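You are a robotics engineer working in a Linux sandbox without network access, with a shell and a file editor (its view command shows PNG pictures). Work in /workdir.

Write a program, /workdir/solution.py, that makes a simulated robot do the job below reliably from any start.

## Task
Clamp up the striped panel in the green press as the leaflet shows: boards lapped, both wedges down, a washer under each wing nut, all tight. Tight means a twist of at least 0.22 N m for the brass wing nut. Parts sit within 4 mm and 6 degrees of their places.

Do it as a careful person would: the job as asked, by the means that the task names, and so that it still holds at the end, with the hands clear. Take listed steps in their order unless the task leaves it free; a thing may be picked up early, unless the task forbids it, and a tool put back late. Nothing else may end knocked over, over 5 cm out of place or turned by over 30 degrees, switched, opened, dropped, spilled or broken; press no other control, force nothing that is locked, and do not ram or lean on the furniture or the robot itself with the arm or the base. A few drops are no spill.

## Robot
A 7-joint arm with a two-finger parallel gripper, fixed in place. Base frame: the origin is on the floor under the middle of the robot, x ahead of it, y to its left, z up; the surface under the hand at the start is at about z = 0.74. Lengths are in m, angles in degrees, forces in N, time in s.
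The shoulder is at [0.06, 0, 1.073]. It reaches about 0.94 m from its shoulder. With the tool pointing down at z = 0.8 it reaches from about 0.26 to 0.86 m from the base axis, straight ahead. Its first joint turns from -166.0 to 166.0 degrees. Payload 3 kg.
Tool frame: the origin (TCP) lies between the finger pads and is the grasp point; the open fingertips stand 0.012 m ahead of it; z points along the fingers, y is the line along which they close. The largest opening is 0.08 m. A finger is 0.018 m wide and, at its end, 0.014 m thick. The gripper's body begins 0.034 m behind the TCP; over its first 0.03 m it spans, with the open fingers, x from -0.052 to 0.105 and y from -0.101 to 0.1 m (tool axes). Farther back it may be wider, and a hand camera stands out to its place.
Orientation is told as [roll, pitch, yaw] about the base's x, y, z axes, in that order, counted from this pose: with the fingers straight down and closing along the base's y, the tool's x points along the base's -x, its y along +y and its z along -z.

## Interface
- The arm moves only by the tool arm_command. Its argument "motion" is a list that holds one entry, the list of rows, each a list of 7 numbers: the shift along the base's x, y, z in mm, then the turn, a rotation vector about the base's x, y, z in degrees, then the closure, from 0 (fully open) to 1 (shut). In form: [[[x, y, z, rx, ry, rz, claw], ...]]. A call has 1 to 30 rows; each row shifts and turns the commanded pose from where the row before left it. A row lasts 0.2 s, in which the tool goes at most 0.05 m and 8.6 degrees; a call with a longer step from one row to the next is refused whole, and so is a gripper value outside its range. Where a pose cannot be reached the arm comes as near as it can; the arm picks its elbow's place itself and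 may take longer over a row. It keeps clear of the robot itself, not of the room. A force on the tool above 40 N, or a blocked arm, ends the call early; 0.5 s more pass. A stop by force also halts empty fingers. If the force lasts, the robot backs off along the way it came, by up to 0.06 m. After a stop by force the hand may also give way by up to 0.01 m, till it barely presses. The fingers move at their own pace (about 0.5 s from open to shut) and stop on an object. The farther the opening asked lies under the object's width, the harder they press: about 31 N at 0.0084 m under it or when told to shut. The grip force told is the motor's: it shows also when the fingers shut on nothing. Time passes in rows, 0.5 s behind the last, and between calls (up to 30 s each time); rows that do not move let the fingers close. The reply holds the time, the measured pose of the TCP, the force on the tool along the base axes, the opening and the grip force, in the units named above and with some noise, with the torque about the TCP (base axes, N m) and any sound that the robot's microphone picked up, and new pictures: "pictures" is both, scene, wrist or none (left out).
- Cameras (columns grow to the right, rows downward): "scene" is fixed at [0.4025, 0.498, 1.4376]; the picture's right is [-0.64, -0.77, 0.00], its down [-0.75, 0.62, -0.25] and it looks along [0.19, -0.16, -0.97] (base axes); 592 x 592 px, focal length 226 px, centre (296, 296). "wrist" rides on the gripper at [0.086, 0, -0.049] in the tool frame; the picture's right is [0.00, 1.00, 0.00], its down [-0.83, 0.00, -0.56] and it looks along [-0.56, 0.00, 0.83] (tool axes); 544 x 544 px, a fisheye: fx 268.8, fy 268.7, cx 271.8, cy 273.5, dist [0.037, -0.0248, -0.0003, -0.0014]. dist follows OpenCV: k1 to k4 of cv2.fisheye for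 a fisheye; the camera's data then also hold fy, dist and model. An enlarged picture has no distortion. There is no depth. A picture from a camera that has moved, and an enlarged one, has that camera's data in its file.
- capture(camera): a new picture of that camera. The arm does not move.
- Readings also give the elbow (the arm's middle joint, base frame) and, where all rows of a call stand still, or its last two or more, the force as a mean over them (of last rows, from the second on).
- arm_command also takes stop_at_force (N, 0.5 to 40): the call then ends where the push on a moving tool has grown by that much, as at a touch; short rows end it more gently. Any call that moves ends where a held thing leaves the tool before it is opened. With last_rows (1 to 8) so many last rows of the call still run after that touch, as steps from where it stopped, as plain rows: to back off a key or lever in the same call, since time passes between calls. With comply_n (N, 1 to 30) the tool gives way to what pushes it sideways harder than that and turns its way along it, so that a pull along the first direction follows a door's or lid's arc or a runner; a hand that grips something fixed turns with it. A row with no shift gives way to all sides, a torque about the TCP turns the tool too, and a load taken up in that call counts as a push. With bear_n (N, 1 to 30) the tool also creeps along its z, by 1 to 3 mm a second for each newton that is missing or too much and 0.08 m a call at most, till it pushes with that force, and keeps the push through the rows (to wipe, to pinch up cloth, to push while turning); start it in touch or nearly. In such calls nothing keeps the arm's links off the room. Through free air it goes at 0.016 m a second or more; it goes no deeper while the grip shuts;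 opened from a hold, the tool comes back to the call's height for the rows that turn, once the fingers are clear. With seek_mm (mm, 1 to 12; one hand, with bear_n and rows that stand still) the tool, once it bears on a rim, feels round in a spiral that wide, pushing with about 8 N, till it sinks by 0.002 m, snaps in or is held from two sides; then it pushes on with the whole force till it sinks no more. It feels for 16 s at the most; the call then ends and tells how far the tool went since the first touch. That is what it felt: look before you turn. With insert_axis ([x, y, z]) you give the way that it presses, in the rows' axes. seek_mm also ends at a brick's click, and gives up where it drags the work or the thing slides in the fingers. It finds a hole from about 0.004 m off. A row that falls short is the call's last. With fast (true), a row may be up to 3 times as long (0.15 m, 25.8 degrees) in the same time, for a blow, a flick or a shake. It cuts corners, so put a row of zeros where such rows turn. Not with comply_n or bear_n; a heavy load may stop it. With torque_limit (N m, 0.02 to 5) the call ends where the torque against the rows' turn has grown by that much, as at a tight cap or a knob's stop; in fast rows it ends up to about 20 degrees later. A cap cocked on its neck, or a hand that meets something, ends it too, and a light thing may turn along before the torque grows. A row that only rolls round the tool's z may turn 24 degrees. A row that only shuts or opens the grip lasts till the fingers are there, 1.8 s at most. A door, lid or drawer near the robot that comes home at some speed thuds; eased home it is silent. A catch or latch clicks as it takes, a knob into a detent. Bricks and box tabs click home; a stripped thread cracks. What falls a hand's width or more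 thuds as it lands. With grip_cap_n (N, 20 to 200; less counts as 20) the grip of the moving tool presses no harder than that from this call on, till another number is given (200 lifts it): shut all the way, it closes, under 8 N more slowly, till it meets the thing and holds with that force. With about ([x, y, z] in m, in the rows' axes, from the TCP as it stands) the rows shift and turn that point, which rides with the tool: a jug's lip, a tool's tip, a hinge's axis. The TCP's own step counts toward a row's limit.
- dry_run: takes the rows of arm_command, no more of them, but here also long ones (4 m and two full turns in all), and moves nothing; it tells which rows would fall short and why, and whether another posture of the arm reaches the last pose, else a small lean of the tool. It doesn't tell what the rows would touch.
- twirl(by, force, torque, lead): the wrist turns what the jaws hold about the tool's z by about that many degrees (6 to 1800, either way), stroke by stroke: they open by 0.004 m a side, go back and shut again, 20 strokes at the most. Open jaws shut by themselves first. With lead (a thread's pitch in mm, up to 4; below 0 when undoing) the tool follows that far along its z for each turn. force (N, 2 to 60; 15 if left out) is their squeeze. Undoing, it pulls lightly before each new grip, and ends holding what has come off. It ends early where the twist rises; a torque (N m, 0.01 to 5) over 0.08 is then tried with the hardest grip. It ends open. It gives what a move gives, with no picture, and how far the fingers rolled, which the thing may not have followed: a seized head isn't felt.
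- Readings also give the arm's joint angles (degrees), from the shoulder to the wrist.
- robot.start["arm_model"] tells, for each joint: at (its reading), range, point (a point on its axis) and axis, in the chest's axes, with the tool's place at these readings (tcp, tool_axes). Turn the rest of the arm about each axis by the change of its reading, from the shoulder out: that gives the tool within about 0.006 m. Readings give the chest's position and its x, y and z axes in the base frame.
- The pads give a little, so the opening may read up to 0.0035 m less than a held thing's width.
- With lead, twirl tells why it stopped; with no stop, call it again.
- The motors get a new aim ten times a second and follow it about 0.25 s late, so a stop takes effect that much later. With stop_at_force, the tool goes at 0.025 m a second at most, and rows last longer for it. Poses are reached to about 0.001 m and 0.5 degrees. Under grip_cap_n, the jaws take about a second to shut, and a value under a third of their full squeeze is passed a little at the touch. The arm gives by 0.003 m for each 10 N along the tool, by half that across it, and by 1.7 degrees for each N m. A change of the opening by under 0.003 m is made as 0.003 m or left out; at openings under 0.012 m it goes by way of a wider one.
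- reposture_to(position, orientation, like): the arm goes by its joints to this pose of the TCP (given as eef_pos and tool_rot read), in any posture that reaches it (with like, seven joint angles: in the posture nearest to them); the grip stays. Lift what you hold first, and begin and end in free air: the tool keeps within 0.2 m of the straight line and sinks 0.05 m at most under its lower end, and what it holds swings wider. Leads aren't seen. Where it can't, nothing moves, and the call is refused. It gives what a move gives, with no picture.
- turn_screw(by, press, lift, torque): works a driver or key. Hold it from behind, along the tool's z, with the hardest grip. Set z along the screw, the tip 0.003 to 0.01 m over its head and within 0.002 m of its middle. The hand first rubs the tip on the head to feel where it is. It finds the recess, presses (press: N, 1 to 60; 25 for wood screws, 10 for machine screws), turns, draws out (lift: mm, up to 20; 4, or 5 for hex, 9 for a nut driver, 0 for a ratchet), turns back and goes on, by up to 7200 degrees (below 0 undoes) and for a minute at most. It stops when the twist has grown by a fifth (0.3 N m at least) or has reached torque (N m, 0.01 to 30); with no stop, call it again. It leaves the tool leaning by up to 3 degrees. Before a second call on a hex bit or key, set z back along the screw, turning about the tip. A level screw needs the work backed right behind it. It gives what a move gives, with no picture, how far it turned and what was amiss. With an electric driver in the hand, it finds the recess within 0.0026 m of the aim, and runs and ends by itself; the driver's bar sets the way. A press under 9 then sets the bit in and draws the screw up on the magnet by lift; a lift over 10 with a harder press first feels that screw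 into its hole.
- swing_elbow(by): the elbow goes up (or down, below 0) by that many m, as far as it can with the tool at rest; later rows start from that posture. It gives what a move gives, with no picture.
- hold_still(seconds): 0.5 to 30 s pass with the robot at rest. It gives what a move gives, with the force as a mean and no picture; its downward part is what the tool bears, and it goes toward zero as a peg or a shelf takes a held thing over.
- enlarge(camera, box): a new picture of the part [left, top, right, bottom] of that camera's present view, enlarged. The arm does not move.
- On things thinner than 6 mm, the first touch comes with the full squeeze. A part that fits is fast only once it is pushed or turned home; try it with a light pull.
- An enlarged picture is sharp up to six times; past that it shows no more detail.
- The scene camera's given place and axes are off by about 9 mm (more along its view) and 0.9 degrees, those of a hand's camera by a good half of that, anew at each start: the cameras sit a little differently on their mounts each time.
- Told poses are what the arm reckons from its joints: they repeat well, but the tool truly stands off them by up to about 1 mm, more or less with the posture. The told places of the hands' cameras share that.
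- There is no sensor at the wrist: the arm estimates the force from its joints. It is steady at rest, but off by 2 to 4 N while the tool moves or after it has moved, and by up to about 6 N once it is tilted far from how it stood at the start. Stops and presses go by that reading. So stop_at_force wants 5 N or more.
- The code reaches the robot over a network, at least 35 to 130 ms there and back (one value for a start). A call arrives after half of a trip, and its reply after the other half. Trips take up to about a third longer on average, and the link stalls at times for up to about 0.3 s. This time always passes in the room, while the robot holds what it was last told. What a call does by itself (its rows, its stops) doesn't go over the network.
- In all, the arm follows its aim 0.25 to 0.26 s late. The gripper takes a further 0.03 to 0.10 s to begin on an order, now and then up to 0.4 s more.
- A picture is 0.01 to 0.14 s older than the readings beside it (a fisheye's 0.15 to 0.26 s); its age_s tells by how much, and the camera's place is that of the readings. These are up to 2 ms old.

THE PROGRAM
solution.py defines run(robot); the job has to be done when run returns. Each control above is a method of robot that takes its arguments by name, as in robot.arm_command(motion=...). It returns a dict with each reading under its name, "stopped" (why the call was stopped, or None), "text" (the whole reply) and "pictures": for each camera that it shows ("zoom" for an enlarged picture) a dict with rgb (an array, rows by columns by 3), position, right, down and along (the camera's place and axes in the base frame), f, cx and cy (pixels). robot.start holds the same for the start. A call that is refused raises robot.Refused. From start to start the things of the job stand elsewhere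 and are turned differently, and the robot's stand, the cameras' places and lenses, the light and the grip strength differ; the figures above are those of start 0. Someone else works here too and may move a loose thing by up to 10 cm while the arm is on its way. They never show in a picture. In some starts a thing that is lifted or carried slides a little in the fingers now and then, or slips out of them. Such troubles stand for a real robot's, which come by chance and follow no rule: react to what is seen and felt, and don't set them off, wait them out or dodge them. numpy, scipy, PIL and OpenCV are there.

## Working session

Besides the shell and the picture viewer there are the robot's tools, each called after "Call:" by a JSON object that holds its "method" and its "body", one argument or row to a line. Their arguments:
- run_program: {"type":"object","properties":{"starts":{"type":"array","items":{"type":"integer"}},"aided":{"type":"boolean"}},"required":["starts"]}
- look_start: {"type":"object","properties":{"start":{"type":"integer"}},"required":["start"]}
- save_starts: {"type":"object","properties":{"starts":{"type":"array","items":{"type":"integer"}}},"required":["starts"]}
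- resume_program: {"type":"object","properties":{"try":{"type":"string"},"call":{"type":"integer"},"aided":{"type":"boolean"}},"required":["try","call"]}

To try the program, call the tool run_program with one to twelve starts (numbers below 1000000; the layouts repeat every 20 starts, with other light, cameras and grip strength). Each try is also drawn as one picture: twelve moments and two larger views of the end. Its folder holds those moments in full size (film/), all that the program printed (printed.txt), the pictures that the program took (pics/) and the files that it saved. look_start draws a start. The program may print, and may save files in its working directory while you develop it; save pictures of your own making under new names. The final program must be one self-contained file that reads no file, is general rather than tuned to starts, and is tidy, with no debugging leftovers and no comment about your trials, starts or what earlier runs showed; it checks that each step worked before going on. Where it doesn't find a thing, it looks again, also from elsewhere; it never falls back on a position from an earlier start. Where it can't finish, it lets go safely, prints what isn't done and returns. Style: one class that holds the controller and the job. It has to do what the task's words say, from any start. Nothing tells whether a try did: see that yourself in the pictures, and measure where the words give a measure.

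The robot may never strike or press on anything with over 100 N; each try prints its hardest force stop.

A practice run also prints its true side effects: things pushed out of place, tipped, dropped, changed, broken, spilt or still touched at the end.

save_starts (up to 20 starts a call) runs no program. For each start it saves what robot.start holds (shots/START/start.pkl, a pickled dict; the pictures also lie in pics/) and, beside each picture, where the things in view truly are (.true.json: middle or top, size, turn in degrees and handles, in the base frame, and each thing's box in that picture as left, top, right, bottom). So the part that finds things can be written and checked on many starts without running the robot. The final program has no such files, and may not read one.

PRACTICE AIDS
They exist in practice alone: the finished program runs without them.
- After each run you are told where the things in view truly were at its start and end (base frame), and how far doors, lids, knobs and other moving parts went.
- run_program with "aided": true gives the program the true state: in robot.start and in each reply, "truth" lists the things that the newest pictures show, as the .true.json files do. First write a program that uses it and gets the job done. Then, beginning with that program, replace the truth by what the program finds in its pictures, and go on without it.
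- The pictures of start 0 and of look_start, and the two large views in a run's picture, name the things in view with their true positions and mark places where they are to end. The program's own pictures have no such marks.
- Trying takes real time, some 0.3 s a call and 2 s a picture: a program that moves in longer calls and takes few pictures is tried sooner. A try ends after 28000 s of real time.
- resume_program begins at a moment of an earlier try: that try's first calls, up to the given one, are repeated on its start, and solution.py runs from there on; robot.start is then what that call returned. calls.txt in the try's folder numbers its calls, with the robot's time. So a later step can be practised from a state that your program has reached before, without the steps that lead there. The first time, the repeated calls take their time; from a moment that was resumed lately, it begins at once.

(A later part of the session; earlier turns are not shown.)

```bash
cd /workdir && ls src dev && wc -l src/* && cat src/c_motion.py src/e_arm.py src/f_stock.py
```

```text
dev:
build.sh
cal.pkl
cmp.py
collect.py
data.py
ed.py
fails.sh
full.py
hook.py
ident.py
lib.py
meas.py
mont.py
off.py
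plans.py
ready.py
seg.sh
show.py
slide.py
src4
src5
src6
torq.py
why.py
xlib.py

src:
a_geometry.py
b_vision.py
c_motion.py
d_find.py
e_arm.py
f_stock.py
g_handle.py
h_job.py
z_run.py
  316 src/a_geometry.py
  233 src/b_vision.py
  138 src/c_motion.py
  303 src/d_find.py
  206 src/e_arm.py
  149 src/f_stock.py
  367 src/g_handle.py
  205 src/h_job.py
    4 src/z_run.py
 1921 total


# ---------------------------------------------------------------- paths

CRUISE_Z = BENCH_Z + 0.11
APPROACH = 0.045
RELEASE_SLACK = 0.003
SIDESTEP = np.array([5, 3, 8]) * MM
STILL = np.zeros(6)


class Mishap(Exception):
    """A step did not go as planned."""


class OutOfReach(Mishap):
    """The arm cannot come to a pose."""


def lean_and_yaw(frame):
    """A tool pose as a lean from the vertical, then a yaw that the wrist reaches without wrapping."""
    lean = rotation_between(-UP, frame[:3, 2])
    middle = heading(frame[:3, 3]) + 45
    yaw = middle + wrapped(heading(-lean.T @ frame[:3, 0]) - middle)
    return turn(UP, -yaw) @ Rotation.from_matrix(lean).as_rotvec(degrees=True), yaw


def poses_between(start, end, stride):
    """The poses of a straight move, a row apart. A last row of 3 mm lands the arm within about 0.2 mm."""
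    (lean, yaw), (end_lean, end_yaw) = lean_and_yaw(start), lean_and_yaw(end)
    shift = end[:3, 3] - start[:3, 3]
    length = np.linalg.norm(shift) / MM
    angle = abs(end_yaw - yaw) + np.linalg.norm(end_lean - lean)
    if length < 0.05 and angle < 0.05:
        return [start]
    tail = 3 / length if length > 6 and stride > 3 else 0
    rows = int(np.ceil(max(length * (1 - tail) / stride, angle / 8)))
    shares = np.unique([*np.linspace(0, 1 - tail, rows + 1), 1])
    axes = [turn(UP, yaw + (end_yaw - yaw) * share) @ turn(lean + (end_lean - lean) * share, 1)
            for share in np.minimum(shares / (1 - tail), 1)]
    return [pose(start[:3, 3] + shift * share, rotation) for share, rotation in zip(shares, axes)]


def rows_between(start, end, stride):
    way = poses_between(start, end, stride)
    return [np.r_[(after - before)[:3, 3] / MM,
                  Rotation.from_matrix(after[:3, :3] @ before[:3, :3].T).as_rotvec(degrees=True)]
            for before, after in zip(way, way[1:])]


def roll_rows(degrees, stride=22.5):
    """Rows that turn the hand about the vertical, clockwise if below 0."""
    count = max(1, int(np.ceil(abs(degrees) / stride)))
    return [(0, 0, 0, 0, 0, degrees / count)] * count


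def along_tool(tool, length):
    return shifted(tool, tool[:3, 2] * length)


def hand_gap(tool, opening, obstacles, most=6 * MM):
    """How far the hand is from the bench and the obstacles, up to a most."""
    hand = hand_parts(tool, opening, "body")
    most = min(most, *(lowest(part) - BENCH_Z for part in hand))
    for part, obstacle in product(hand, obstacles):
        if most > 0:
            most = gap_between(part, obstacle, most)
    return most


# ---------------------------------------------------------------- grips and places

NUT_GRIP = 10.5 * MM
NUT_FLATS = 22.5


def grips(centre, width, yaws, pitches=(0,), shifts=(0,), backs=(0,), sides=(0,), cost=0.0, exact=True):
    """Tool poses in a part's axes (mm). Only an exact grip will do to put the part into the press.

    Shifts go along the part, the first being the best; backs and sides move the pads off the centre.
    """
    return [SimpleNamespace(
        pose=pose((centre + shift * tool_axes(yaw)[:, 0]) * MM, tool_axes(yaw, pitch))
        @ pose((side * MM, 0, -back * MM)), width=width * MM, exact=exact, pitch=pitch,
        cost=cost + abs(pitch) / 30 + abs(shift - shifts[0]) / 25 + (back + abs(side)) / 3)
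        for yaw, pitch, shift, back, side in product(yaws, pitches, shifts, backs, sides)]


def board_grips(middle, width):
    centre, yaws = (middle, 0, 14.2), (90, -90)
    return (grips(centre, width, yaws, shifts=(8, -6, 25, 40))
            + grips(centre, width, yaws, (0, -15), (0, -25, 25, -45, 45, -65, 65), exact=False))


GRIPS = {
    "caul": grips((0, 0, 12), 22, (0, 180), shifts=(42, 30, 55, 70), backs=(0, 2))
    + grips((0, 0, 12), 22, (0, 180), [20], shifts=(30, 25, 20, 15, 10), backs=(0, 2), cost=0.5)
    + grips((0, 0, 10), 22, (0, 180), shifts=(0, *range(-130, 131, 20)), backs=(0, 3), exact=False),
    "first board": board_grips(-3.1, 29.8),
    "lapped board": board_grips(-3.1, 29.8),
    "last board": board_grips(0, 36),
    "wedge": [grip for width, yaws in ((25.2, (90, -90)), (22, (0, 180))) for grip in
              grips((0, 0, 19), width, yaws, (0, -15, 15), backs=(0, 4, 8))
              + grips((0, 0, 12), width, yaws, range(-135, 136, 5), backs=(3, 7, 10), exact=False)],
    "washer": grips((0, 0, 10.8), 24, range(0, 360, 15)),
    "nut": grips(UP * NUT_GRIP / MM, 19.1, (-NUT_FLATS, 180 - NUT_FLATS), backs=(0, 2))
    + grips(UP * NUT_GRIP / MM, 19.1, (NUT_FLATS, 180 + NUT_FLATS, 0, 180), backs=(0, 2), cost=0.3)
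    + grips((0, 0, 4), 19.1, (0, 180), range(-45, 46, 15), backs=(3, 6), cost=1, exact=False)
    + grips((0, 0, 10), 40.2, (90, -90), range(-165, 166, 3), backs=(6, 9), sides=(0, -6, 6), exact=False),
}


def order(kind, x, y, z, turns=(0, 180), most_drop=20, walnut=False):
    """A place in the press (mm), the ways that a part may be turned there and how far it may slide in."""
    return SimpleNamespace(kind=kind, walnut=walnut, most_drop=most_drop * MM,
                           seats=[pose(np.array([x, y, z]) * MM, turn(UP, angle)) for angle in turns])


PANEL = [("first board", True), ("lapped board", False), ("lapped board", True),
         ("lapped board", False), ("lapped board", True), ("last board", False)]
FIRST_BOARD_X, BOARD_PITCH, BOARD_GAP = -83.2, 30, 0.7
WEDGE_DOWN = 64.7
THREAD_PITCH = 1.25 * MM
NUT_GAP = 0.4 * MM
NUT_OVER_WASHER = 7.5 * MM
NUT_SWEEP = 0.05
NUT_TORQUES = (0.5, 0.7)
STROKE_END = -45
RIGHTS_ITSELF = {"nut": 39, "wedge": 8}
SEARCH_ROUNDS = [((0.33, -0.33), 0.34), ((0.4, 0, -0.4), 0.28), ((0.5, 0.2, -0.2, -0.5), 0.24)]
ATTEMPTS = 6


def sits_at(part, goal):
    """Whether a part lies level and in line within 3 mm of a goal."""
    off = inverse(goal) @ part.pose
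    in_line = part.kind == "washer" or abs(wrapped(heading(off[:3, 0]), 180)) < 4
    return np.linalg.norm(off[:3, 3]) < 3 * MM and angle_between(off[:3, 2], UP) < 4 and in_line


# ---------------------------------------------------------------- the controller and the job

class PanelClamper:
    def __init__(self, robot):
        self.robot = robot
        self.reading = robot.start
        self.claw = 0.0
        self.arm = {key: np.array(value, float) for key, value in robot.start["arm_model"].items()}
        self.arm["axis"] = unit(self.arm["axis"])
        self.arm["tool"] = pose(self.arm["tcp"],
                                Rotation.from_matrix(self.arm["tool_axes"].T).as_matrix())
        self.chest = pose(robot.start["chest position"], np.array(robot.start["chest axes"]).T)
        self.lens = robot.start["pictures"]["wrist"]
        self.told_mount = inverse(self.tool) @ camera_pose(self.lens)
        self.mount = self.told_mount
        self.press = None
        self.bench = None
        self.furniture = []
        self.placed = []
        self.loose = []
        self.wanted = None
        self.held = None
        self.failed_picks = []
        self.false_patches = []

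    # ------------------------------------------------------------ moving

    @property
    def tool(self):
        tilt = Rotation.from_euler("xyz", self.reading["tool_rot"], degrees=True).as_matrix()
        return pose(self.reading["eef_pos"], tilt @ FINGERS_DOWN)

    @property
    def opening(self):
        return self.reading["gripper_width"]

    def joints_for(self, target):
        return solve_joints(self.arm, inverse(self.chest) @ target)

    def command(self, rows, **options):
        """Runs rows of shifts (mm) and turns (degrees); tells whether all of them ran."""
        rows = [[*map(float, row), self.claw] for row in rows]
        for first in range(0, len(rows), 30):
            self.reading = self.robot.arm_command(motion=[rows[first:first + 30]], **options)
            if self.reading["stopped"] or "out of reach" in self.reading["text"]:
                return False
        return True

    def move(self, *targets, stride=40, rest=0, **options):
        """Goes straight from pose to pose, by stride mm a row, and rests for some rows."""
        rows, start = [], self.tool
        for target in targets:
            rows += rows_between(start, target, stride)
            start = target
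        return self.command(rows + [STILL] * rest, **options)

    def settle(self, target):
        """Comes to a pose finely. The arm ignores steps under 1 mm, so it goes by way of a lift."""
        for _ in range(3):
            if np.linalg.norm(self.tool[:3, 3] - target[:3, 3]) < 0.25 * MM:
                return
            self.move(shifted(target, 3 * MM * UP))
            self.move(target, rest=1)

    def set_opening(self, opening):
        self.claw = float(np.clip(1 - opening / FULL_OPENING, 0, 1))
        self.command([STILL] * 2)

    def carried(self, tool):
        """The hand and what it holds, were the tool at this pose."""
        load = [thing(self.held.kind, tool @ self.held.in_hand)] if self.held else []
        return hand_parts(tool, self.opening, "body") + load

    def leeway(self, tool):
        """How far the hand and its load are from tall things, and how far it is from the robot's body."""
        tall = [part for part in self.furniture if part.kind in ("wall", "leaflet")]
        gaps = [gap_between(*pair, 0.03) for pair in product(self.carried(tool), tall)]
        return np.array([min(gaps, default=0.03), min(np.linalg.norm(tool[:2, 3]), 0.39)])

    def route(self, target, short_cut):
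        """Stops up in the air on the way to a pose; by the middle of the bench where a straight way is not clear."""
        ends = [shifted(end, UP * max(0.0, CRUISE_Z - min(map(lowest, self.carried(end)))))
                for end in (self.tool, target)]
        needed = np.minimum(*map(self.leeway, ends)) * (0.8, 0.97)
        if self.bench is None or short_cut and all((self.leeway(step) >= needed).all()
                                                   for step in poses_between(*ends, 40)):
            return ends
        lane = np.clip(apply(inverse(self.bench), [end[:3, 3] for end in ends]), (-0.36, -0.07, 0), (0.36, -0.03, 1))
        return [ends[0], *(pose(place, end[:3, :3]) for place, end in zip(apply(self.bench, lane), ends)), ends[1]]

    def travel(self, target, rest=0):
        """Goes up, over everything on the bench, and down to a pose."""
        for short_cut in (True, False):
            if self.move(*self.route(target, short_cut), target, rest=rest):
                return
            if self.reading["stopped"]:
                raise Mishap(f"the arm was stopped on its way: {self.reading['stopped']}")
            self.lift_elbow(tolerance=0)
        raise OutOfReach("the arm did not reach its goal")

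    def lift_elbow(self, tolerance=12):
        """The elbow wanders sideways over long moves; this brings it back over the arm."""
        joints = self.joints_for(self.tool)
        if joints is not None and abs(joints[4] - self.reading["joint angles"][4]) < tolerance:
            return
        place = self.tool[:2, 3] * np.clip(1, *np.array([0.4, 0.62]) / np.linalg.norm(self.tool[:2, 3]))
        high = pose((*place, max(self.tool[2, 3], CRUISE_Z + 0.06)), tool_axes(lean_and_yaw(self.tool)[1]))
        joints = self.joints_for(high)
        self.move(*self.route(high, short_cut=True), high)
        if joints is not None and self.tool[2, 3] > CRUISE_Z:
            with suppress(self.robot.Refused):
                self.reading = self.robot.reposture_to(
                    position=high[:3, 3].tolist(), orientation=[0, 0, heading(-high[:3, 0])], like=joints.tolist())

    # ------------------------------------------------------------ looking

    def look(self, points):
        """An enlarged picture of the wrist camera that spans these points."""
        where = picture_pixels(self.lens, apply(inverse(self.tool @ self.mount), points))
        middle = np.clip((where.min(0) + where.max(0)) / 2, 90, 454)
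        half = np.clip((where.max(0) - where.min(0)) / 2, 45, None)
        box = np.clip([*(middle - half), *(middle + half)], 40, 504).astype(int).tolist()
        picture = self.robot.enlarge(camera="wrist", box=box)["pictures"]["zoom"]
        tool = camera_pose(picture) @ inverse(self.told_mount)
        return make_view(picture, tool, self.mount, self.opening)

    def bring_camera(self, eye, yaw, pitches=(0, -10, -20)):
        """Brings the camera to a place, or as near to it as the arm reaches."""
        for shift in sorted(lattice((240, 240, 0), 20), key=np.linalg.norm):
            for pitch in pitches:
                axes = tool_axes(yaw, pitch)
                target = pose(eye + shift - axes @ self.mount[:3, 3], axes)
                if (0.33 < np.linalg.norm(target[:2, 3]) < 0.9 and self.leeway(target)[0] > 0.025
                        and self.joints_for(target) is not None):
                    self.travel(target, rest=2)
                    return
        raise OutOfReach("a viewpoint is out of reach")

    def look_round(self, centre, points, yaw, offsets, pitches=(0, -10, -20)):
        """Pictures of points from several places, given as offsets (ahead, left, up) from a centre."""
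        views = []
        for offset in offsets:
            self.bring_camera(centre + turn(UP, yaw) @ offset, yaw, pitches)
            views.append(self.look(points))
        return views

    def find_press(self):
        """Finds the press, and from it and the fingers how the camera truly sits on the hand."""
        rough = green_base(self.robot.start["pictures"].values(), (0, 0), 0.9)
        for azimuth in (0, 45, -45, 90, -90):
            if rough is not None:
                break
            self.bring_camera(turn(UP, azimuth) @ (0.35, 0, 0) + (BENCH_Z + 0.38) * UP, azimuth, (20, 0))
            rough = green_base(self.robot.capture(camera="wrist")["pictures"].values(), (0, 0), 0.9)
        if rough is None:
            raise Mishap("the green press was not found")
        centre, yaw = rough[:3, 3], heading(rough[:3, 1])
        frame = apply(rough, block((-185, 185), (-125, 125), (0, 60)) * MM)
        views = self.look_round(centre, frame, yaw, [(-0.06, 0, 0.34)], (20, 10, 0))
        self.lift_elbow()
        closer = green_base(self.robot.capture(camera="wrist")["pictures"].values(), centre[:2], 0.3)
        rough = rough if closer is None else closer
        views += self.look_round(centre, frame, yaw, [(-0.15, 0.12, 0.28), (-0.15, -0.12, 0.28)])
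        views += self.look_round(centre, frame, yaw + 90, [(-0.19, 0, 0.26)])
        self.travel(pose(apply(rough, (0, -0.04, 0.055)), tool_axes(yaw)), rest=2)
        views.append(self.look(apply(self.tool, block((0, 9), (-65, 65), (0, 60)) * MM)))
        self.press, self.mount = calibrate(rough, views, self.mount)
        if self.press.support < 0.6:
            raise Mishap("the press does not look as it should")
        self.bench = pose((*self.press.pose[:2, 3], BENCH_Z), turn(UP, self.facing - 90))
        self.furniture = [thing("wall", self.bench @ pose(rotation=spin) @ pose((BENCH_HALF_LENGTH, 0, 0)))
                          for spin in spins(UP, (0, 180))]

    @property
    def facing(self):
        """The heading across the press, away from the robot."""
        away = heading(self.press.pose[:3, 3])
        return away + wrapped(heading(self.press.pose[:3, 1]) - away, 180)

    def shift_press(self, seen):
        """Moves the press, and what is in it, along the bench to where it was seen."""
        change = inverse(self.press.pose) @ seen.pose
        self.press.pose = self.press.pose @ pose(change[:3, 3] * (1, 1, 0), turn(UP, heading(change[:3, 0])))
        for part in self.placed:
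            part.pose = self.press.pose @ part.seat

    def follow_press(self, view, others=(), reach=2.5, doubt=spread((1, 1, 0.25), (0.02, 0.02, 0.15))):
        """Corrects the press's place by a view, which also makes up for the arm's error in this posture."""
        seen = thing("press", self.press.pose)
        fit(seen, [view], [*self.placed, *others], reach=reach, doubt=doubt, play=EXACT)
        if seen.support > 0.3:
            self.shift_press(seen)
        return seen.support > 0.3

    def find_press_again(self):
        centre = self.press.pose[:3, 3]
        frame = apply(self.press.pose, block((-230, 230), (-170, 170), (0, 60)) * MM)
        view, = self.look_round(centre, frame, self.facing, [(-0.12, 0, 0.32)])
        wide = dict(reach=6, doubt=spread((8, 8, 0.25), (0.02, 0.02, 2)))
        if not self.follow_press(view, **wide):
            guesses = [thing("press", self.press.pose @ pose(rotation=spin))
                       for spin in spins(UP, range(-30, 31, 2))]
            self.shift_press(search(guesses, [view], lattice((110, 110, 0), 5), 5, others=())[0])
            self.follow_press(view, **wide)

    # ------------------------------------------------------------ taking stock

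    @property
    def fixed(self):
        return [self.press, *self.placed]

    @property
    def mats(self):
        return [part for part in self.furniture if part.kind == "mat"]

    def locate_leaflet(self):
        near = self.bench @ pose((0, 0.2, 0), turn(UP, 90))
        span = apply(near, block((-70, 150), (-330, 330), (0, 260)) * MM)
        view, = self.look_round(near[:3, 3], span, heading(near[:3, 0]), [(-0.3, 0, 0.44)], (-10, -20))
        self.furniture += filter(None, [find_leaflet(view, near)])

    def survey(self, frame, height):
        """Three pictures from high above a stretch of the bench."""
        centre = frame[:3, 3]
        offsets = [(-0.08, 0, height + 0.03), (-0.11, 0.15, height), (-0.11, -0.15, height)]
        rim = centre + lathe([(280, 0)]) * MM
        views = self.look_round(centre, rim, heading(centre), offsets, (10, 0, -10, -20))
        self.lift_elbow()
        return views

    def examine(self, name, rough):
        """Looks closely at a patch; the part of that family which lies there, or None."""
        group, centre = FAMILIES[name], rough[:3, 3]
        half, yaw = max(length for length, _ in group.sizes) / 2, heading(centre)
        if half > 50:
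            yaw += wrapped(heading(rough[:3, 0]) - yaw, 180)
        back = 0.09 + 1.3 * half * MM
        offsets = [(-back, 0.085, 0.165), (-0.7 * half * MM, 0, 0.19 + 0.3 * half * MM), (-back, -0.085, 0.165)]
        span = apply(rough, block((-half - 20, half + 20), (-35, 35), (-15, 25)) * MM)
        views = self.look_round(centre, span, yaw, offsets)
        others = self.fixed + self.loose
        for view in views:
            mark_foreground(view, group.material, centre, others)
        levels = {round(height_under(centre + offset, self.mats + self.fixed), 3)
                  for offset in lattice((20, 20, 0), 20)}
        if name == "washer":
            levels.add(WASHER_BAR_Z)
        part = identify(group, rough, sorted(levels), views, others)
        if part.support < group.least_support or any(gap_between(part, other) < -4 * MM for other in others):
            return None
        part.walnut = name == "board" and is_walnut(part, views)
        return self.tell_board(part, views, others) if name == "board" else part

    def tell_board(self, board, views, others):
        """Tells which of the boards of its wood this one is, and which way round it lies."""
        variants = [thing("lapped board", board.pose @ pose(rotation=spin)) for spin in spins(UP, (0, 180))]
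        for variant in variants:
            fit(variant, views, others, reach=3)
        lapped, kind = best_supported(variants), "lapped board"
        if board.walnut:
            known = any(other.kind == "first board" for other in others)
            if self.weigh_ends(lapped, views, others, sides=[-1]) < 0.1 - 0.4 * known:
                kind = "first board"
        elif has_plain_top(lapped, views, others):
            kind = "last board"
            if self.weigh_ends(lapped, views, others, sides=[-1, 1]) < 0:
                lapped.pose = lapped.pose @ pose(rotation=turn(UP, 180))
        board = thing(kind, lapped.pose, walnut=board.walnut)
        fit(board, views, others, reach=2)
        return board

    def weigh_ends(self, board, views, others, sides):
        """The evidence for an overhang on a board's -x side; looks at its ends till that is clear."""
        def weigh(view):
            return sum(-side * overhang_evidence(board, view, side) for side in sides)

        evidence = sum(map(weigh, views))
        outward = board.pose[:3, 1] * np.sign(board.pose[:2, 1] @ board.pose[:2, 3])
        for ahead, left in ((outward, 0), (-outward, 0.04), (-outward, -0.04)):
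            if abs(evidence) < 1.3:
                end = board.pose[:3, 3] - 0.08 * ahead
                with suppress(OutOfReach):
                    view, = self.look_round(end, end + lattice((20, 20, 0), 20), heading(ahead), [(-0.12, left, 0.165)])
                    mark_foreground(view, "wood", end, others)
                    evidence += weigh(view)
        return evidence

    def add_part(self, name, rough):
        """Adds the part at a patch to the loose ones; tells whether one lies there."""
        count = len(self.loose)
        with suppress(OutOfReach):
            self.loose += filter(None, [self.examine(name, rough)])
        return len(self.loose) > count

    def missing(self, name):
        group = FAMILIES[name]
        return group.count - sum(part.kind in group.kinds for part in self.loose + self.placed)

    def take_stock(self, wanted=None, places=(0.33, -0.33), height=0.34):
        """Finds the loose parts that are not yet known, from above these places beside the press.

        Patches that came to nothing before are only tried again for the wanted family.
        """
        frames = [self.bench @ pose((right, -0.03, MAT_Z - BENCH_Z)) for right in places]
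        surveys = [(frame, self.survey(frame, height)) for frame in frames]
        leaflets = [part for part in self.furniture if part.kind == "leaflet"]
        for frame, views in surveys * (not self.mats):
            for view in views:
                mark_foreground(view, "wood", frame[:3, 3], self.fixed)
            self.furniture.append(find_mat(views, frame))
        for name, group in FAMILIES.items():
            found = []
            for frame, views in surveys * (self.missing(name) > 0):
                for view in views:
                    mark_foreground(view, group.material, frame[:3, 3], self.fixed + self.loose + leaflets)
                found += patches(views, frame[:3, 3], 0.3, BENCH_Z + group.height * MM, group.sizes)
            tries = 6 if name == wanted else 3
            for patch in sorted(found, key=lambda patch: -self.promise(name, patch)):
                if tries and self.missing(name) > 0 and self.promise(name, patch) > (-1 if name == wanted else 0):
                    if not self.add_part(name, patch.pose):
                        self.false_patches.append((name, patch))
                        tries -= 1

    def promise(self, name, patch):
        """How likely a patch is to be a part of that family which is not yet known."""
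        right, away, _ = apply(inverse(self.bench), patch.pose[:3, 3])
        if (abs(right) > BENCH_HALF_LENGTH - 0.03 or not -0.225 < away < 0.3
                or any(distance(part, patch) < 0.02 for part in self.loose)):
            return -np.inf
        corner = SHAPES["mat"].points.max(0)[:2]
        off_mats = min(np.linalg.norm(np.maximum(np.abs(inverse(mat.pose) @ patch.pose)[:2, 3] - corner, 0))
                       for mat in self.mats)
        in_vain = sum(old_name == name and distance(old, patch) < 0.015 for old_name, old in self.false_patches)
        return patch.score - min(2.5 * off_mats, 0.4) - 0.6 * np.sqrt(in_vain)

    def parts_for(self, place):
        """The loose parts that would fit a place. Where none is known, looks again, also from elsewhere."""
        name = family_of(place.kind)
        for round_number, (places, height) in enumerate([*SEARCH_ROUNDS, (None, None)]):
            parts = [part for part in self.loose if (part.kind, part.walnut) == (place.kind, place.walnut)]
            if parts or places is None:
                return parts
            if round_number or self.missing(name) <= 0:
                self.loose = [part for part in self.loose if family_of(part.kind) != name]
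            self.take_stock(name, places, height)

    def find_again(self, part):
        """Looks for a part where it was last known; if it has gone, takes stock."""
        name = family_of(part.kind)
        along = part.pose[:3, np.ptp(part.shape.points, axis=0).argmax()]
        level = height_under(part.pose[:3, 3], self.mats + self.fixed)
        if not self.add_part(name, pose((*part.pose[:2, 3], level + 0.01), turn(UP, heading(along)))):
            self.take_stock(name)
```

```bash
cd /workdir && cat src/g_handle.py
```

```text
    # ------------------------------------------------------------ planning

    def obstacles(self, without=None):
        return [part for part in self.furniture + self.fixed + self.loose if part is not without]

    def reaches(self, tool):
        """Whether the arm comes to a pose and to one before it, with reach to spare and its wrist clear."""
        outward = 5 * MM * unit(np.r_[tool[:2, 3] - self.chest[:2, 3], 0])
        for back in (APPROACH, 0):
            joints = self.joints_for(shifted(along_tool(tool, -back), outward))
            if joints is None or abs(joints[4]) > 115:
                return False
        wrist = thing("wrist", pose(apply(self.chest, arm_frames(self.arm, joints)[0][5])))
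        return lowest(wrist) > BENCH_Z + 0.015 and all(gap_between(wrist, other) > 0.01
                                                      for other in self.obstacles())

    def pick_option(self, part, grip):
        """The slack of each finger and the risk of taking a part by a grip, or None."""
        tool = part.pose @ grip.pose
        lean = angle_between(tool[:3, 2], -UP)
        if lean > 60:
            return None
        obstacles = self.obstacles(without=part)
        gaps = {}
        for slack in (5 * MM, 3.2 * MM, 2 * MM):
            gaps[slack] = min(slack, hand_gap(tool, grip.width + 2 * slack, obstacles + [part]))
            if gaps[slack] > 0.7 * slack:
                break
        slack = max(gaps, key=lambda slack: round(gaps[slack], 4))
        if gaps[slack] < 0.5 * MM:
            return None
        gap = min(gaps[slack], hand_gap(tool, grip.width, obstacles),
                  hand_gap(along_tool(tool, -0.012), grip.width + 2 * slack, obstacles))
        if gap < 0.5 * MM or not self.reaches(tool):
            return None
        shunned = sum(np.abs(tool - failed).max() < 0.02 for failed in self.failed_picks)
        return slack, lean / 30 + max(0.0, 3 - gap / MM) + 3 * shunned

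    def release_height(self, part, tool, width, most):
        """How far over a pose the hand must let go of a part to touch nothing, or None."""
        obstacles = self.obstacles(without=part)

        def clear(rise):
            return all(hand_gap(shifted(tool, UP * rise), width + extra, obstacles, 2.2 * MM) >= 2.2 * MM
                       for extra in (2 * RELEASE_SLACK, 0))

        rises = np.arange(0, most + 0.1 * MM, 0.5 * MM)
        first = 0 if clear(0) else bisect_left(rises, True, key=clear) if clear(most) else None
        if first is None or first == len(rises) or not self.reaches(shifted(tool, UP * rises[first])):
            return None
        return rises[first]

    def landing(self, part, grip, goals, most_drop, budget=np.inf, known=None):
        """The cheapest of some (goal, cost) pairs to bring a gripped part to, or None."""
        best, known = None, {} if known is None else known
        for goal, cost in sorted(goals, key=lambda pair: pair[1])[:48]:
            if cost >= budget:
                break
            tool = goal @ grip.pose
            key = tuple(tool.round(4).ravel())
            if key not in known:
                known[key] = self.release_height(part, tool, grip.width, most_drop)
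            if known[key] is not None and cost + known[key] / (5 * MM) < budget:
                budget = cost + known[key] / (5 * MM)
                best = SimpleNamespace(part=part, grip=grip, goal=goal, drop=known[key], cost=budget)
        return best

    def plan(self, part, grips, goals_for, most_drop):
        """The cheapest way to take a part and to bring it to one of the goals for that grip, or None."""
        best, least, known = None, np.inf, {}
        for grip in sorted(grips, key=lambda grip: grip.cost):
            option = grip.cost < least and self.pick_option(part, grip)
            if option:
                slack, risk = option
                plan = self.landing(part, grip, goals_for(grip), most_drop, least - grip.cost - risk, known)
                if plan:
                    plan.slack, plan.risk, plan.cost = slack, risk, plan.cost + grip.cost + risk
                    best, least = plan, plan.cost
        return best

    def plan_for_press(self, part, place):
        """Brings a part to its place with the camera looking ahead, or with a nut, ready for a half turn."""
        goals = [self.press.pose @ seat for seat in place.seats]
        facing = self.facing
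        if part.kind == "nut":
            facing = heading(goals[0][:3, 3]) + STROKE_END + 180

        def goals_for(grip):
            return [(goal, abs(wrapped(heading(-(goal @ grip.pose)[:3, 0]) - facing)) / 120) for goal in goals]

        return self.plan(part, [grip for grip in GRIPS[part.kind] if grip.exact], goals_for, place.most_drop)

    def room_on(self, mat, part):
        """A function that tells how far points on a mat are from its edges and from other things."""
        step, corner = 4 * MM, SHAPES["mat"].points.max(0)[:2]

        def cells(points):
            return ((apply(inverse(mat.pose), points)[..., :2] + corner) / step + 1).astype(np.int32)

        free = np.pad(np.ones((2 * corner[::-1] / step).astype(int), np.uint8), 1)
        for other in self.obstacles(without=part):
            if other.kind != "mat":
                cv2.fillConvexPoly(free, cv2.convexHull(cells(apply(other.pose, other.shape.points))), 0)
        room = cv2.distanceTransform(free, cv2.DIST_L2, 3) * step
        return lambda points: sample(room, cells(points), 0)

    def goals_aside(self, part):
        """A function that gives (goal, cost) pairs on the mats for a grip.

        The part is stood upright, or so nearly that it rights itself; failing that it is only moved.
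        """
        rooms = [(apply(mat.pose, lattice((105, 150, 0), 15)), heading(mat.pose[:3, 0]), self.room_on(mat, part))
                 for mat in self.mats]
        outline = part.shape.skin[::1 + len(part.shape.skin) // 60]

        def best_spots(attitude, tool_yaw, cost):
            for spots, mat_yaw, room in rooms:
                turned = turn(UP, mat_yaw + tool_yaw) @ attitude
                gaps = room(spots[:, None] + outline @ turned.T).min(1)
                costs = (np.maximum(0.06 - gaps, 0) / 0.02 + np.abs(np.hypot(*spots.T[:2]) - 0.55) / 0.1
                         + np.linalg.norm(spots - part.pose[:3, 3], axis=1) / 0.3 + 99 * (gaps < 0.008))
                spot = spots[costs.argmin()]
                twist = abs(wrapped(mat_yaw + tool_yaw - heading(spot) - 30)) / 180
                toward_robot = 3 * max(0.0, 0.3 - turned[:2, 2] @ unit(spot[:2])) * (turned[2, 2] < 0.5)
                if costs.min() < 99:
                    yield resting(part.kind, spot, turned, MAT_Z).pose, cost + costs.min() + twist + toward_robot

        def goals_for(grip):
            options = [(pitch, abs(grip.pitch - pitch) / 3) for pitch in
                       {np.clip(grip.pitch, -46 + ease, 61 - ease) for ease in range(0, 13, 3)}
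                       if abs(grip.pitch - pitch) <= RIGHTS_ITSELF.get(part.kind, 0)]
            attitudes = [(tool_axes(0, pitch) @ grip.pose[:3, :3].T, cost) for pitch, cost in options]
            if not attitudes:
                tool_yaw = lean_and_yaw(part.pose @ grip.pose)[1]
                attitudes = [(turn(UP, -tool_yaw) @ part.pose[:3, :3], 30)]
            return [goal for attitude, cost in attitudes for tool_yaw in range(0, 360, 90)
                    for goal in best_spots(attitude, tool_yaw, cost)]

        return goals_for

    # ------------------------------------------------------------ handling

    def lower(self, target, force=8):
        """Goes to a pose, the last stretch slowly; tells whether it got there without a touch."""
        way = target[:3, 3] - self.tool[:3, 3]
        near = shifted(target, -unit(way) * min(np.linalg.norm(way), 0.012))
        rows = rows_between(self.tool, near, 4.5) + rows_between(near, target, 2.5)
        return self.command(rows, stop_at_force=force)

    def look_at(self, part, margin=0.01, ahead=0.03):
        """A picture of a part, or of as much of it as is not farther ahead of the fingers than this."""
        points = apply(inverse(self.tool) @ part.pose, part.shape.skin)
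        points = points[points[:, 0] > min(-ahead, points[:, 0].max() - 0.06)]
        return self.look(apply(self.tool, points + margin * unit(points - points.mean(0))))

    def see_again(self, part):
        """Corrects a part's pose by one more picture; tells whether it is still there."""
        fit(part, [self.look_at(part)], self.obstacles(without=part), reach=2.5,
            doubt=spread((1.5, 1.5, 0.4), (0.5, 0.5, 1.5)))
        return part.support > 0.35

    def pick(self, plan):
        part, grip = plan.part, plan.grip
        self.set_opening(grip.width + 2 * plan.slack)
        self.travel(along_tool(part.pose @ grip.pose, -APPROACH), rest=2)
        self.loose.remove(part)
        self.wanted = part
        if not self.see_again(part):
            raise Mishap(f"the {part.kind} is no longer where it was")
        tool = part.pose @ grip.pose
        self.failed_picks.append(tool)
        self.move(along_tool(tool, -0.028), stride=15)
        if not self.lower(tool) or np.linalg.norm((self.tool - tool)[:3, 3]) > 2 * MM:
            raise Mishap(f"the fingers did not get round the {part.kind}")
        self.set_opening(0)
        if not -4.5 * MM < self.opening - grip.width < 2 * MM:
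            raise Mishap(f"the fingers did not close on the {part.kind}")
        self.failed_picks.pop()
        part.taken_as = shifted(inverse(grip.pose), (inverse(self.tool) @ tool)[:3, 3] * (1, 0, 1))
        part.grip, part.in_hand, self.held = grip, part.taken_as, part
        if not self.move(shifted(self.tool, 0.015 * UP), stride=6):
            raise Mishap(f"the {part.kind} did not come up")

    def see_in_hand(self):
        """Finds how the held part sits in the fingers, which square it but may let it slide.

        Between two pictures the hand comes down a little, so that only the part keeps its place in them.
        """
        part, views = self.held, []
        for step in (None, SIDESTEP):
            if step is not None:
                self.move(self.tool @ pose(step), stride=6, rest=2)
            if self.opening < 2.5 * MM:
                raise Mishap(f"the {part.kind} has slipped out of the fingers")
            views.append(self.look_at(thing(part.kind, self.tool @ part.taken_as), 0.014, 0.09))
        view = views[1]
        view.layers += views[0].layers
        part.pose = view.tool @ part.taken_as
        twists = spins((0, 1, 0), range(-24, 25, 3)) + spins(UP, (NUT_FLATS, -NUT_FLATS)) * (part.kind == "nut")
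        doubts = spread((2, 0.3, 0.35), (0.3, 1.5, 0.3)), spread((4, 0.3, 4), (0.3, 5, 0.3))
        stayed = relocate(part, view, (), view.tool, twists, (12, 0, 9), doubts)
        if part.support < 0.2:
            raise Mishap(f"the {part.kind} does not sit well in the fingers")
        part.in_hand = inverse(view.tool) @ part.pose
        if not stayed:
            part.taken_as = part.in_hand

    def let_go(self):
        width, self.held = self.held.grip.width, None
        self.set_opening(width + 2 * RELEASE_SLACK)
        self.move(along_tool(self.tool, -APPROACH), stride=12, rest=2)

    def lay_aside(self, plan):
        """Sets the held part down on a mat, and sees how it has come to lie."""
        part = self.held
        self.travel(shifted(plan.goal, UP * 0.04) @ plan.grip.pose, rest=2)
        with suppress(Mishap):
            self.see_in_hand()
        target = plan.goal @ inverse(part.in_hand)
        drop = self.release_height(part, target, part.grip.width, 4 * MM)
        self.lower(shifted(plan.goal, UP * plan.drop) @ plan.grip.pose if drop is None
                   else shifted(target, UP * drop))
        self.let_go()
        part.pose, self.wanted = plan.goal, None
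        self.find_again(part)

    def fetch(self, place):
        """Takes a part for a place. One that can't be taken as the place needs it is laid aside first."""
        for _ in range(4):
            self.lift_elbow()
            parts = self.parts_for(place)
            if not parts:
                raise Mishap(f"no {place.kind} was found")
            parts = [part for part in parts if height_under(part.pose[:3, 3], self.fixed) > MAT_Z] or parts
            plans = []
            for part in parts:
                if all(plan.risk > 0.8 for plan in plans):
                    plans += filter(None, [self.plan_for_press(part, place)])
            direct = bool(plans)
            for part in parts:
                if not plans:
                    plans += filter(None, [self.plan(part, GRIPS[part.kind], self.goals_aside(part), 3 * MM)])
            if not plans:
                self.wanted = parts[0]
                self.loose.remove(parts[0])
                raise Mishap(f"there is no way to take the {place.kind}")
            plan = min(plans, key=lambda plan: plan.cost)
            self.pick(plan)
            if direct:
                return inverse(self.press.pose) @ plan.goal
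            self.lay_aside(plan)
        raise Mishap(f"the {place.kind} does not come to lie as it is needed")

    def free_hand(self):
        """After a mishap: sets down what is still held, opens the fingers and draws back."""
        self.command([STILL] * 2)
        part = self.held
        if part:
            part.pose = self.tool @ part.in_hand
        if part and self.opening > 2.5 * MM:
            self.move(shifted(self.tool, 0.02 * UP), stride=6)
            plan = self.landing(part, part.grip, self.goals_aside(part)(part.grip), 0.02)
            if plan is None:
                raise Mishap(f"there is no room to set the {part.kind} down")
            self.lay_aside(plan)
        else:
            self.held = None
            if self.claw == 1 and self.opening > 2.5 * MM:
                self.set_opening(self.opening + 0.008)
            self.move(along_tool(self.tool, -APPROACH), stride=12)

    def recover(self):
        self.free_hand()
        self.set_opening(FULL_OPENING)
        self.find_press_again()
        part, self.wanted = self.wanted, None
        if part:
            self.find_again(part)

    def install(self, place, put):
        """Fetches a part and puts it in its place, trying anew after a mishap."""
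        for attempt in range(ATTEMPTS):
            try:
                if attempt:
                    self.recover()
                return put(self.fetch(place), place.most_drop)
            except Mishap as mishap:
                print(f"A try with the {place.kind} failed: {mishap}.")
        raise Mishap(f"the {place.kind} could not be put in its place")

    # ------------------------------------------------------------ putting parts in

    def hand_at(self, x, y, z):
        """The tool's pose at a point of the press (mm), the fingers closing along the press."""
        return pose(apply(self.press.pose, np.array([x, y, z]) * MM),
                    tool_axes(self.facing))

    def hover(self, seat):
        """Holds the part just over its seat; returns the tool's pose that would put it there."""
        part, rise = self.held, 0.0

        def tool_over_seat(height):
            return self.press.pose @ shifted(seat, UP * height) @ inverse(part.in_hand)

        def check_press():
            part.pose = self.tool @ part.in_hand
            view = self.look(apply(self.tool, block((-30, 75), (-60, 60), (5, 50)) * MM))
            if not self.follow_press(view, [part]):
                raise Mishap("the press is no longer where it was")

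        while min(gap_between(self.carried(tool_over_seat(rise))[-1], other) for other in self.fixed) < 3 * MM:
            rise += MM
        self.travel(tool_over_seat(rise + 0.03), rest=2)
        check_press()
        for _ in range(3):
            before = part.in_hand
            self.move(tool_over_seat(rise + 0.012) @ pose(-SIDESTEP), stride=6, rest=2)
            check_press()
            self.see_in_hand()
            if angle_between(before[:3, 2], part.in_hand[:3, 2]) < 4:
                break
        self.move(tool_over_seat(rise + 0.006), tool_over_seat(rise), stride=6, rest=1)
        self.settle(tool_over_seat(rise))
        return tool_over_seat(0)

    def insert(self, seat, most_drop, force=8, short=2 * MM):
        """Lowers the held part toward its seat, as far as the hand has room."""
        part = self.held
        for _ in range(3):
            seated = self.hover(seat)
            drop = self.release_height(part, seated, part.grip.width, most_drop + 2 * MM)
            if drop is None:
                raise Mishap(f"the {part.kind} has slid too far in the fingers")
            self.lower(shifted(seated, UP * drop), force)
            if self.tool[2, 3] < seated[2, 3] + drop + short:
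                return
            self.move(shifted(self.tool, 0.01 * UP), stride=5)
        raise Mishap(f"the {part.kind} did not go in")

    def see_placed(self, part, seat):
        """Finds a part that was let go near its seat; tells whether it sits there."""
        part.pose = self.press.pose @ seat
        view = self.look(apply(self.tool, block((-60, 90), (-80, 80), (45, 80)) * MM))
        self.follow_press(view, [part])
        part.pose = self.press.pose @ seat
        fit(part, [view], self.fixed, reach=3, doubt=spread((2, 2, 0.7), 1), play=EXACT)
        return part.support > 0.33 and sits_at(part, self.press.pose @ seat)

    def count_in(self, part):
        part.seat, self.wanted = inverse(self.press.pose) @ part.pose, None
        self.placed.append(part)
        return part

    def put(self, seat, most_drop):
        part = self.held
        self.insert(seat, most_drop)
        self.let_go()
        if not self.see_placed(part, seat):
            part.pose, self.wanted = self.press.pose @ seat, None
            self.find_again(part)
            seen = [other for other in self.loose if other.kind == part.kind and sits_at(other, part.pose)]
            if not seen:
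                raise Mishap(f"the {part.kind} does not sit in its place")
            part = seen[0]
            self.loose.remove(part)
        return self.count_in(part)
```

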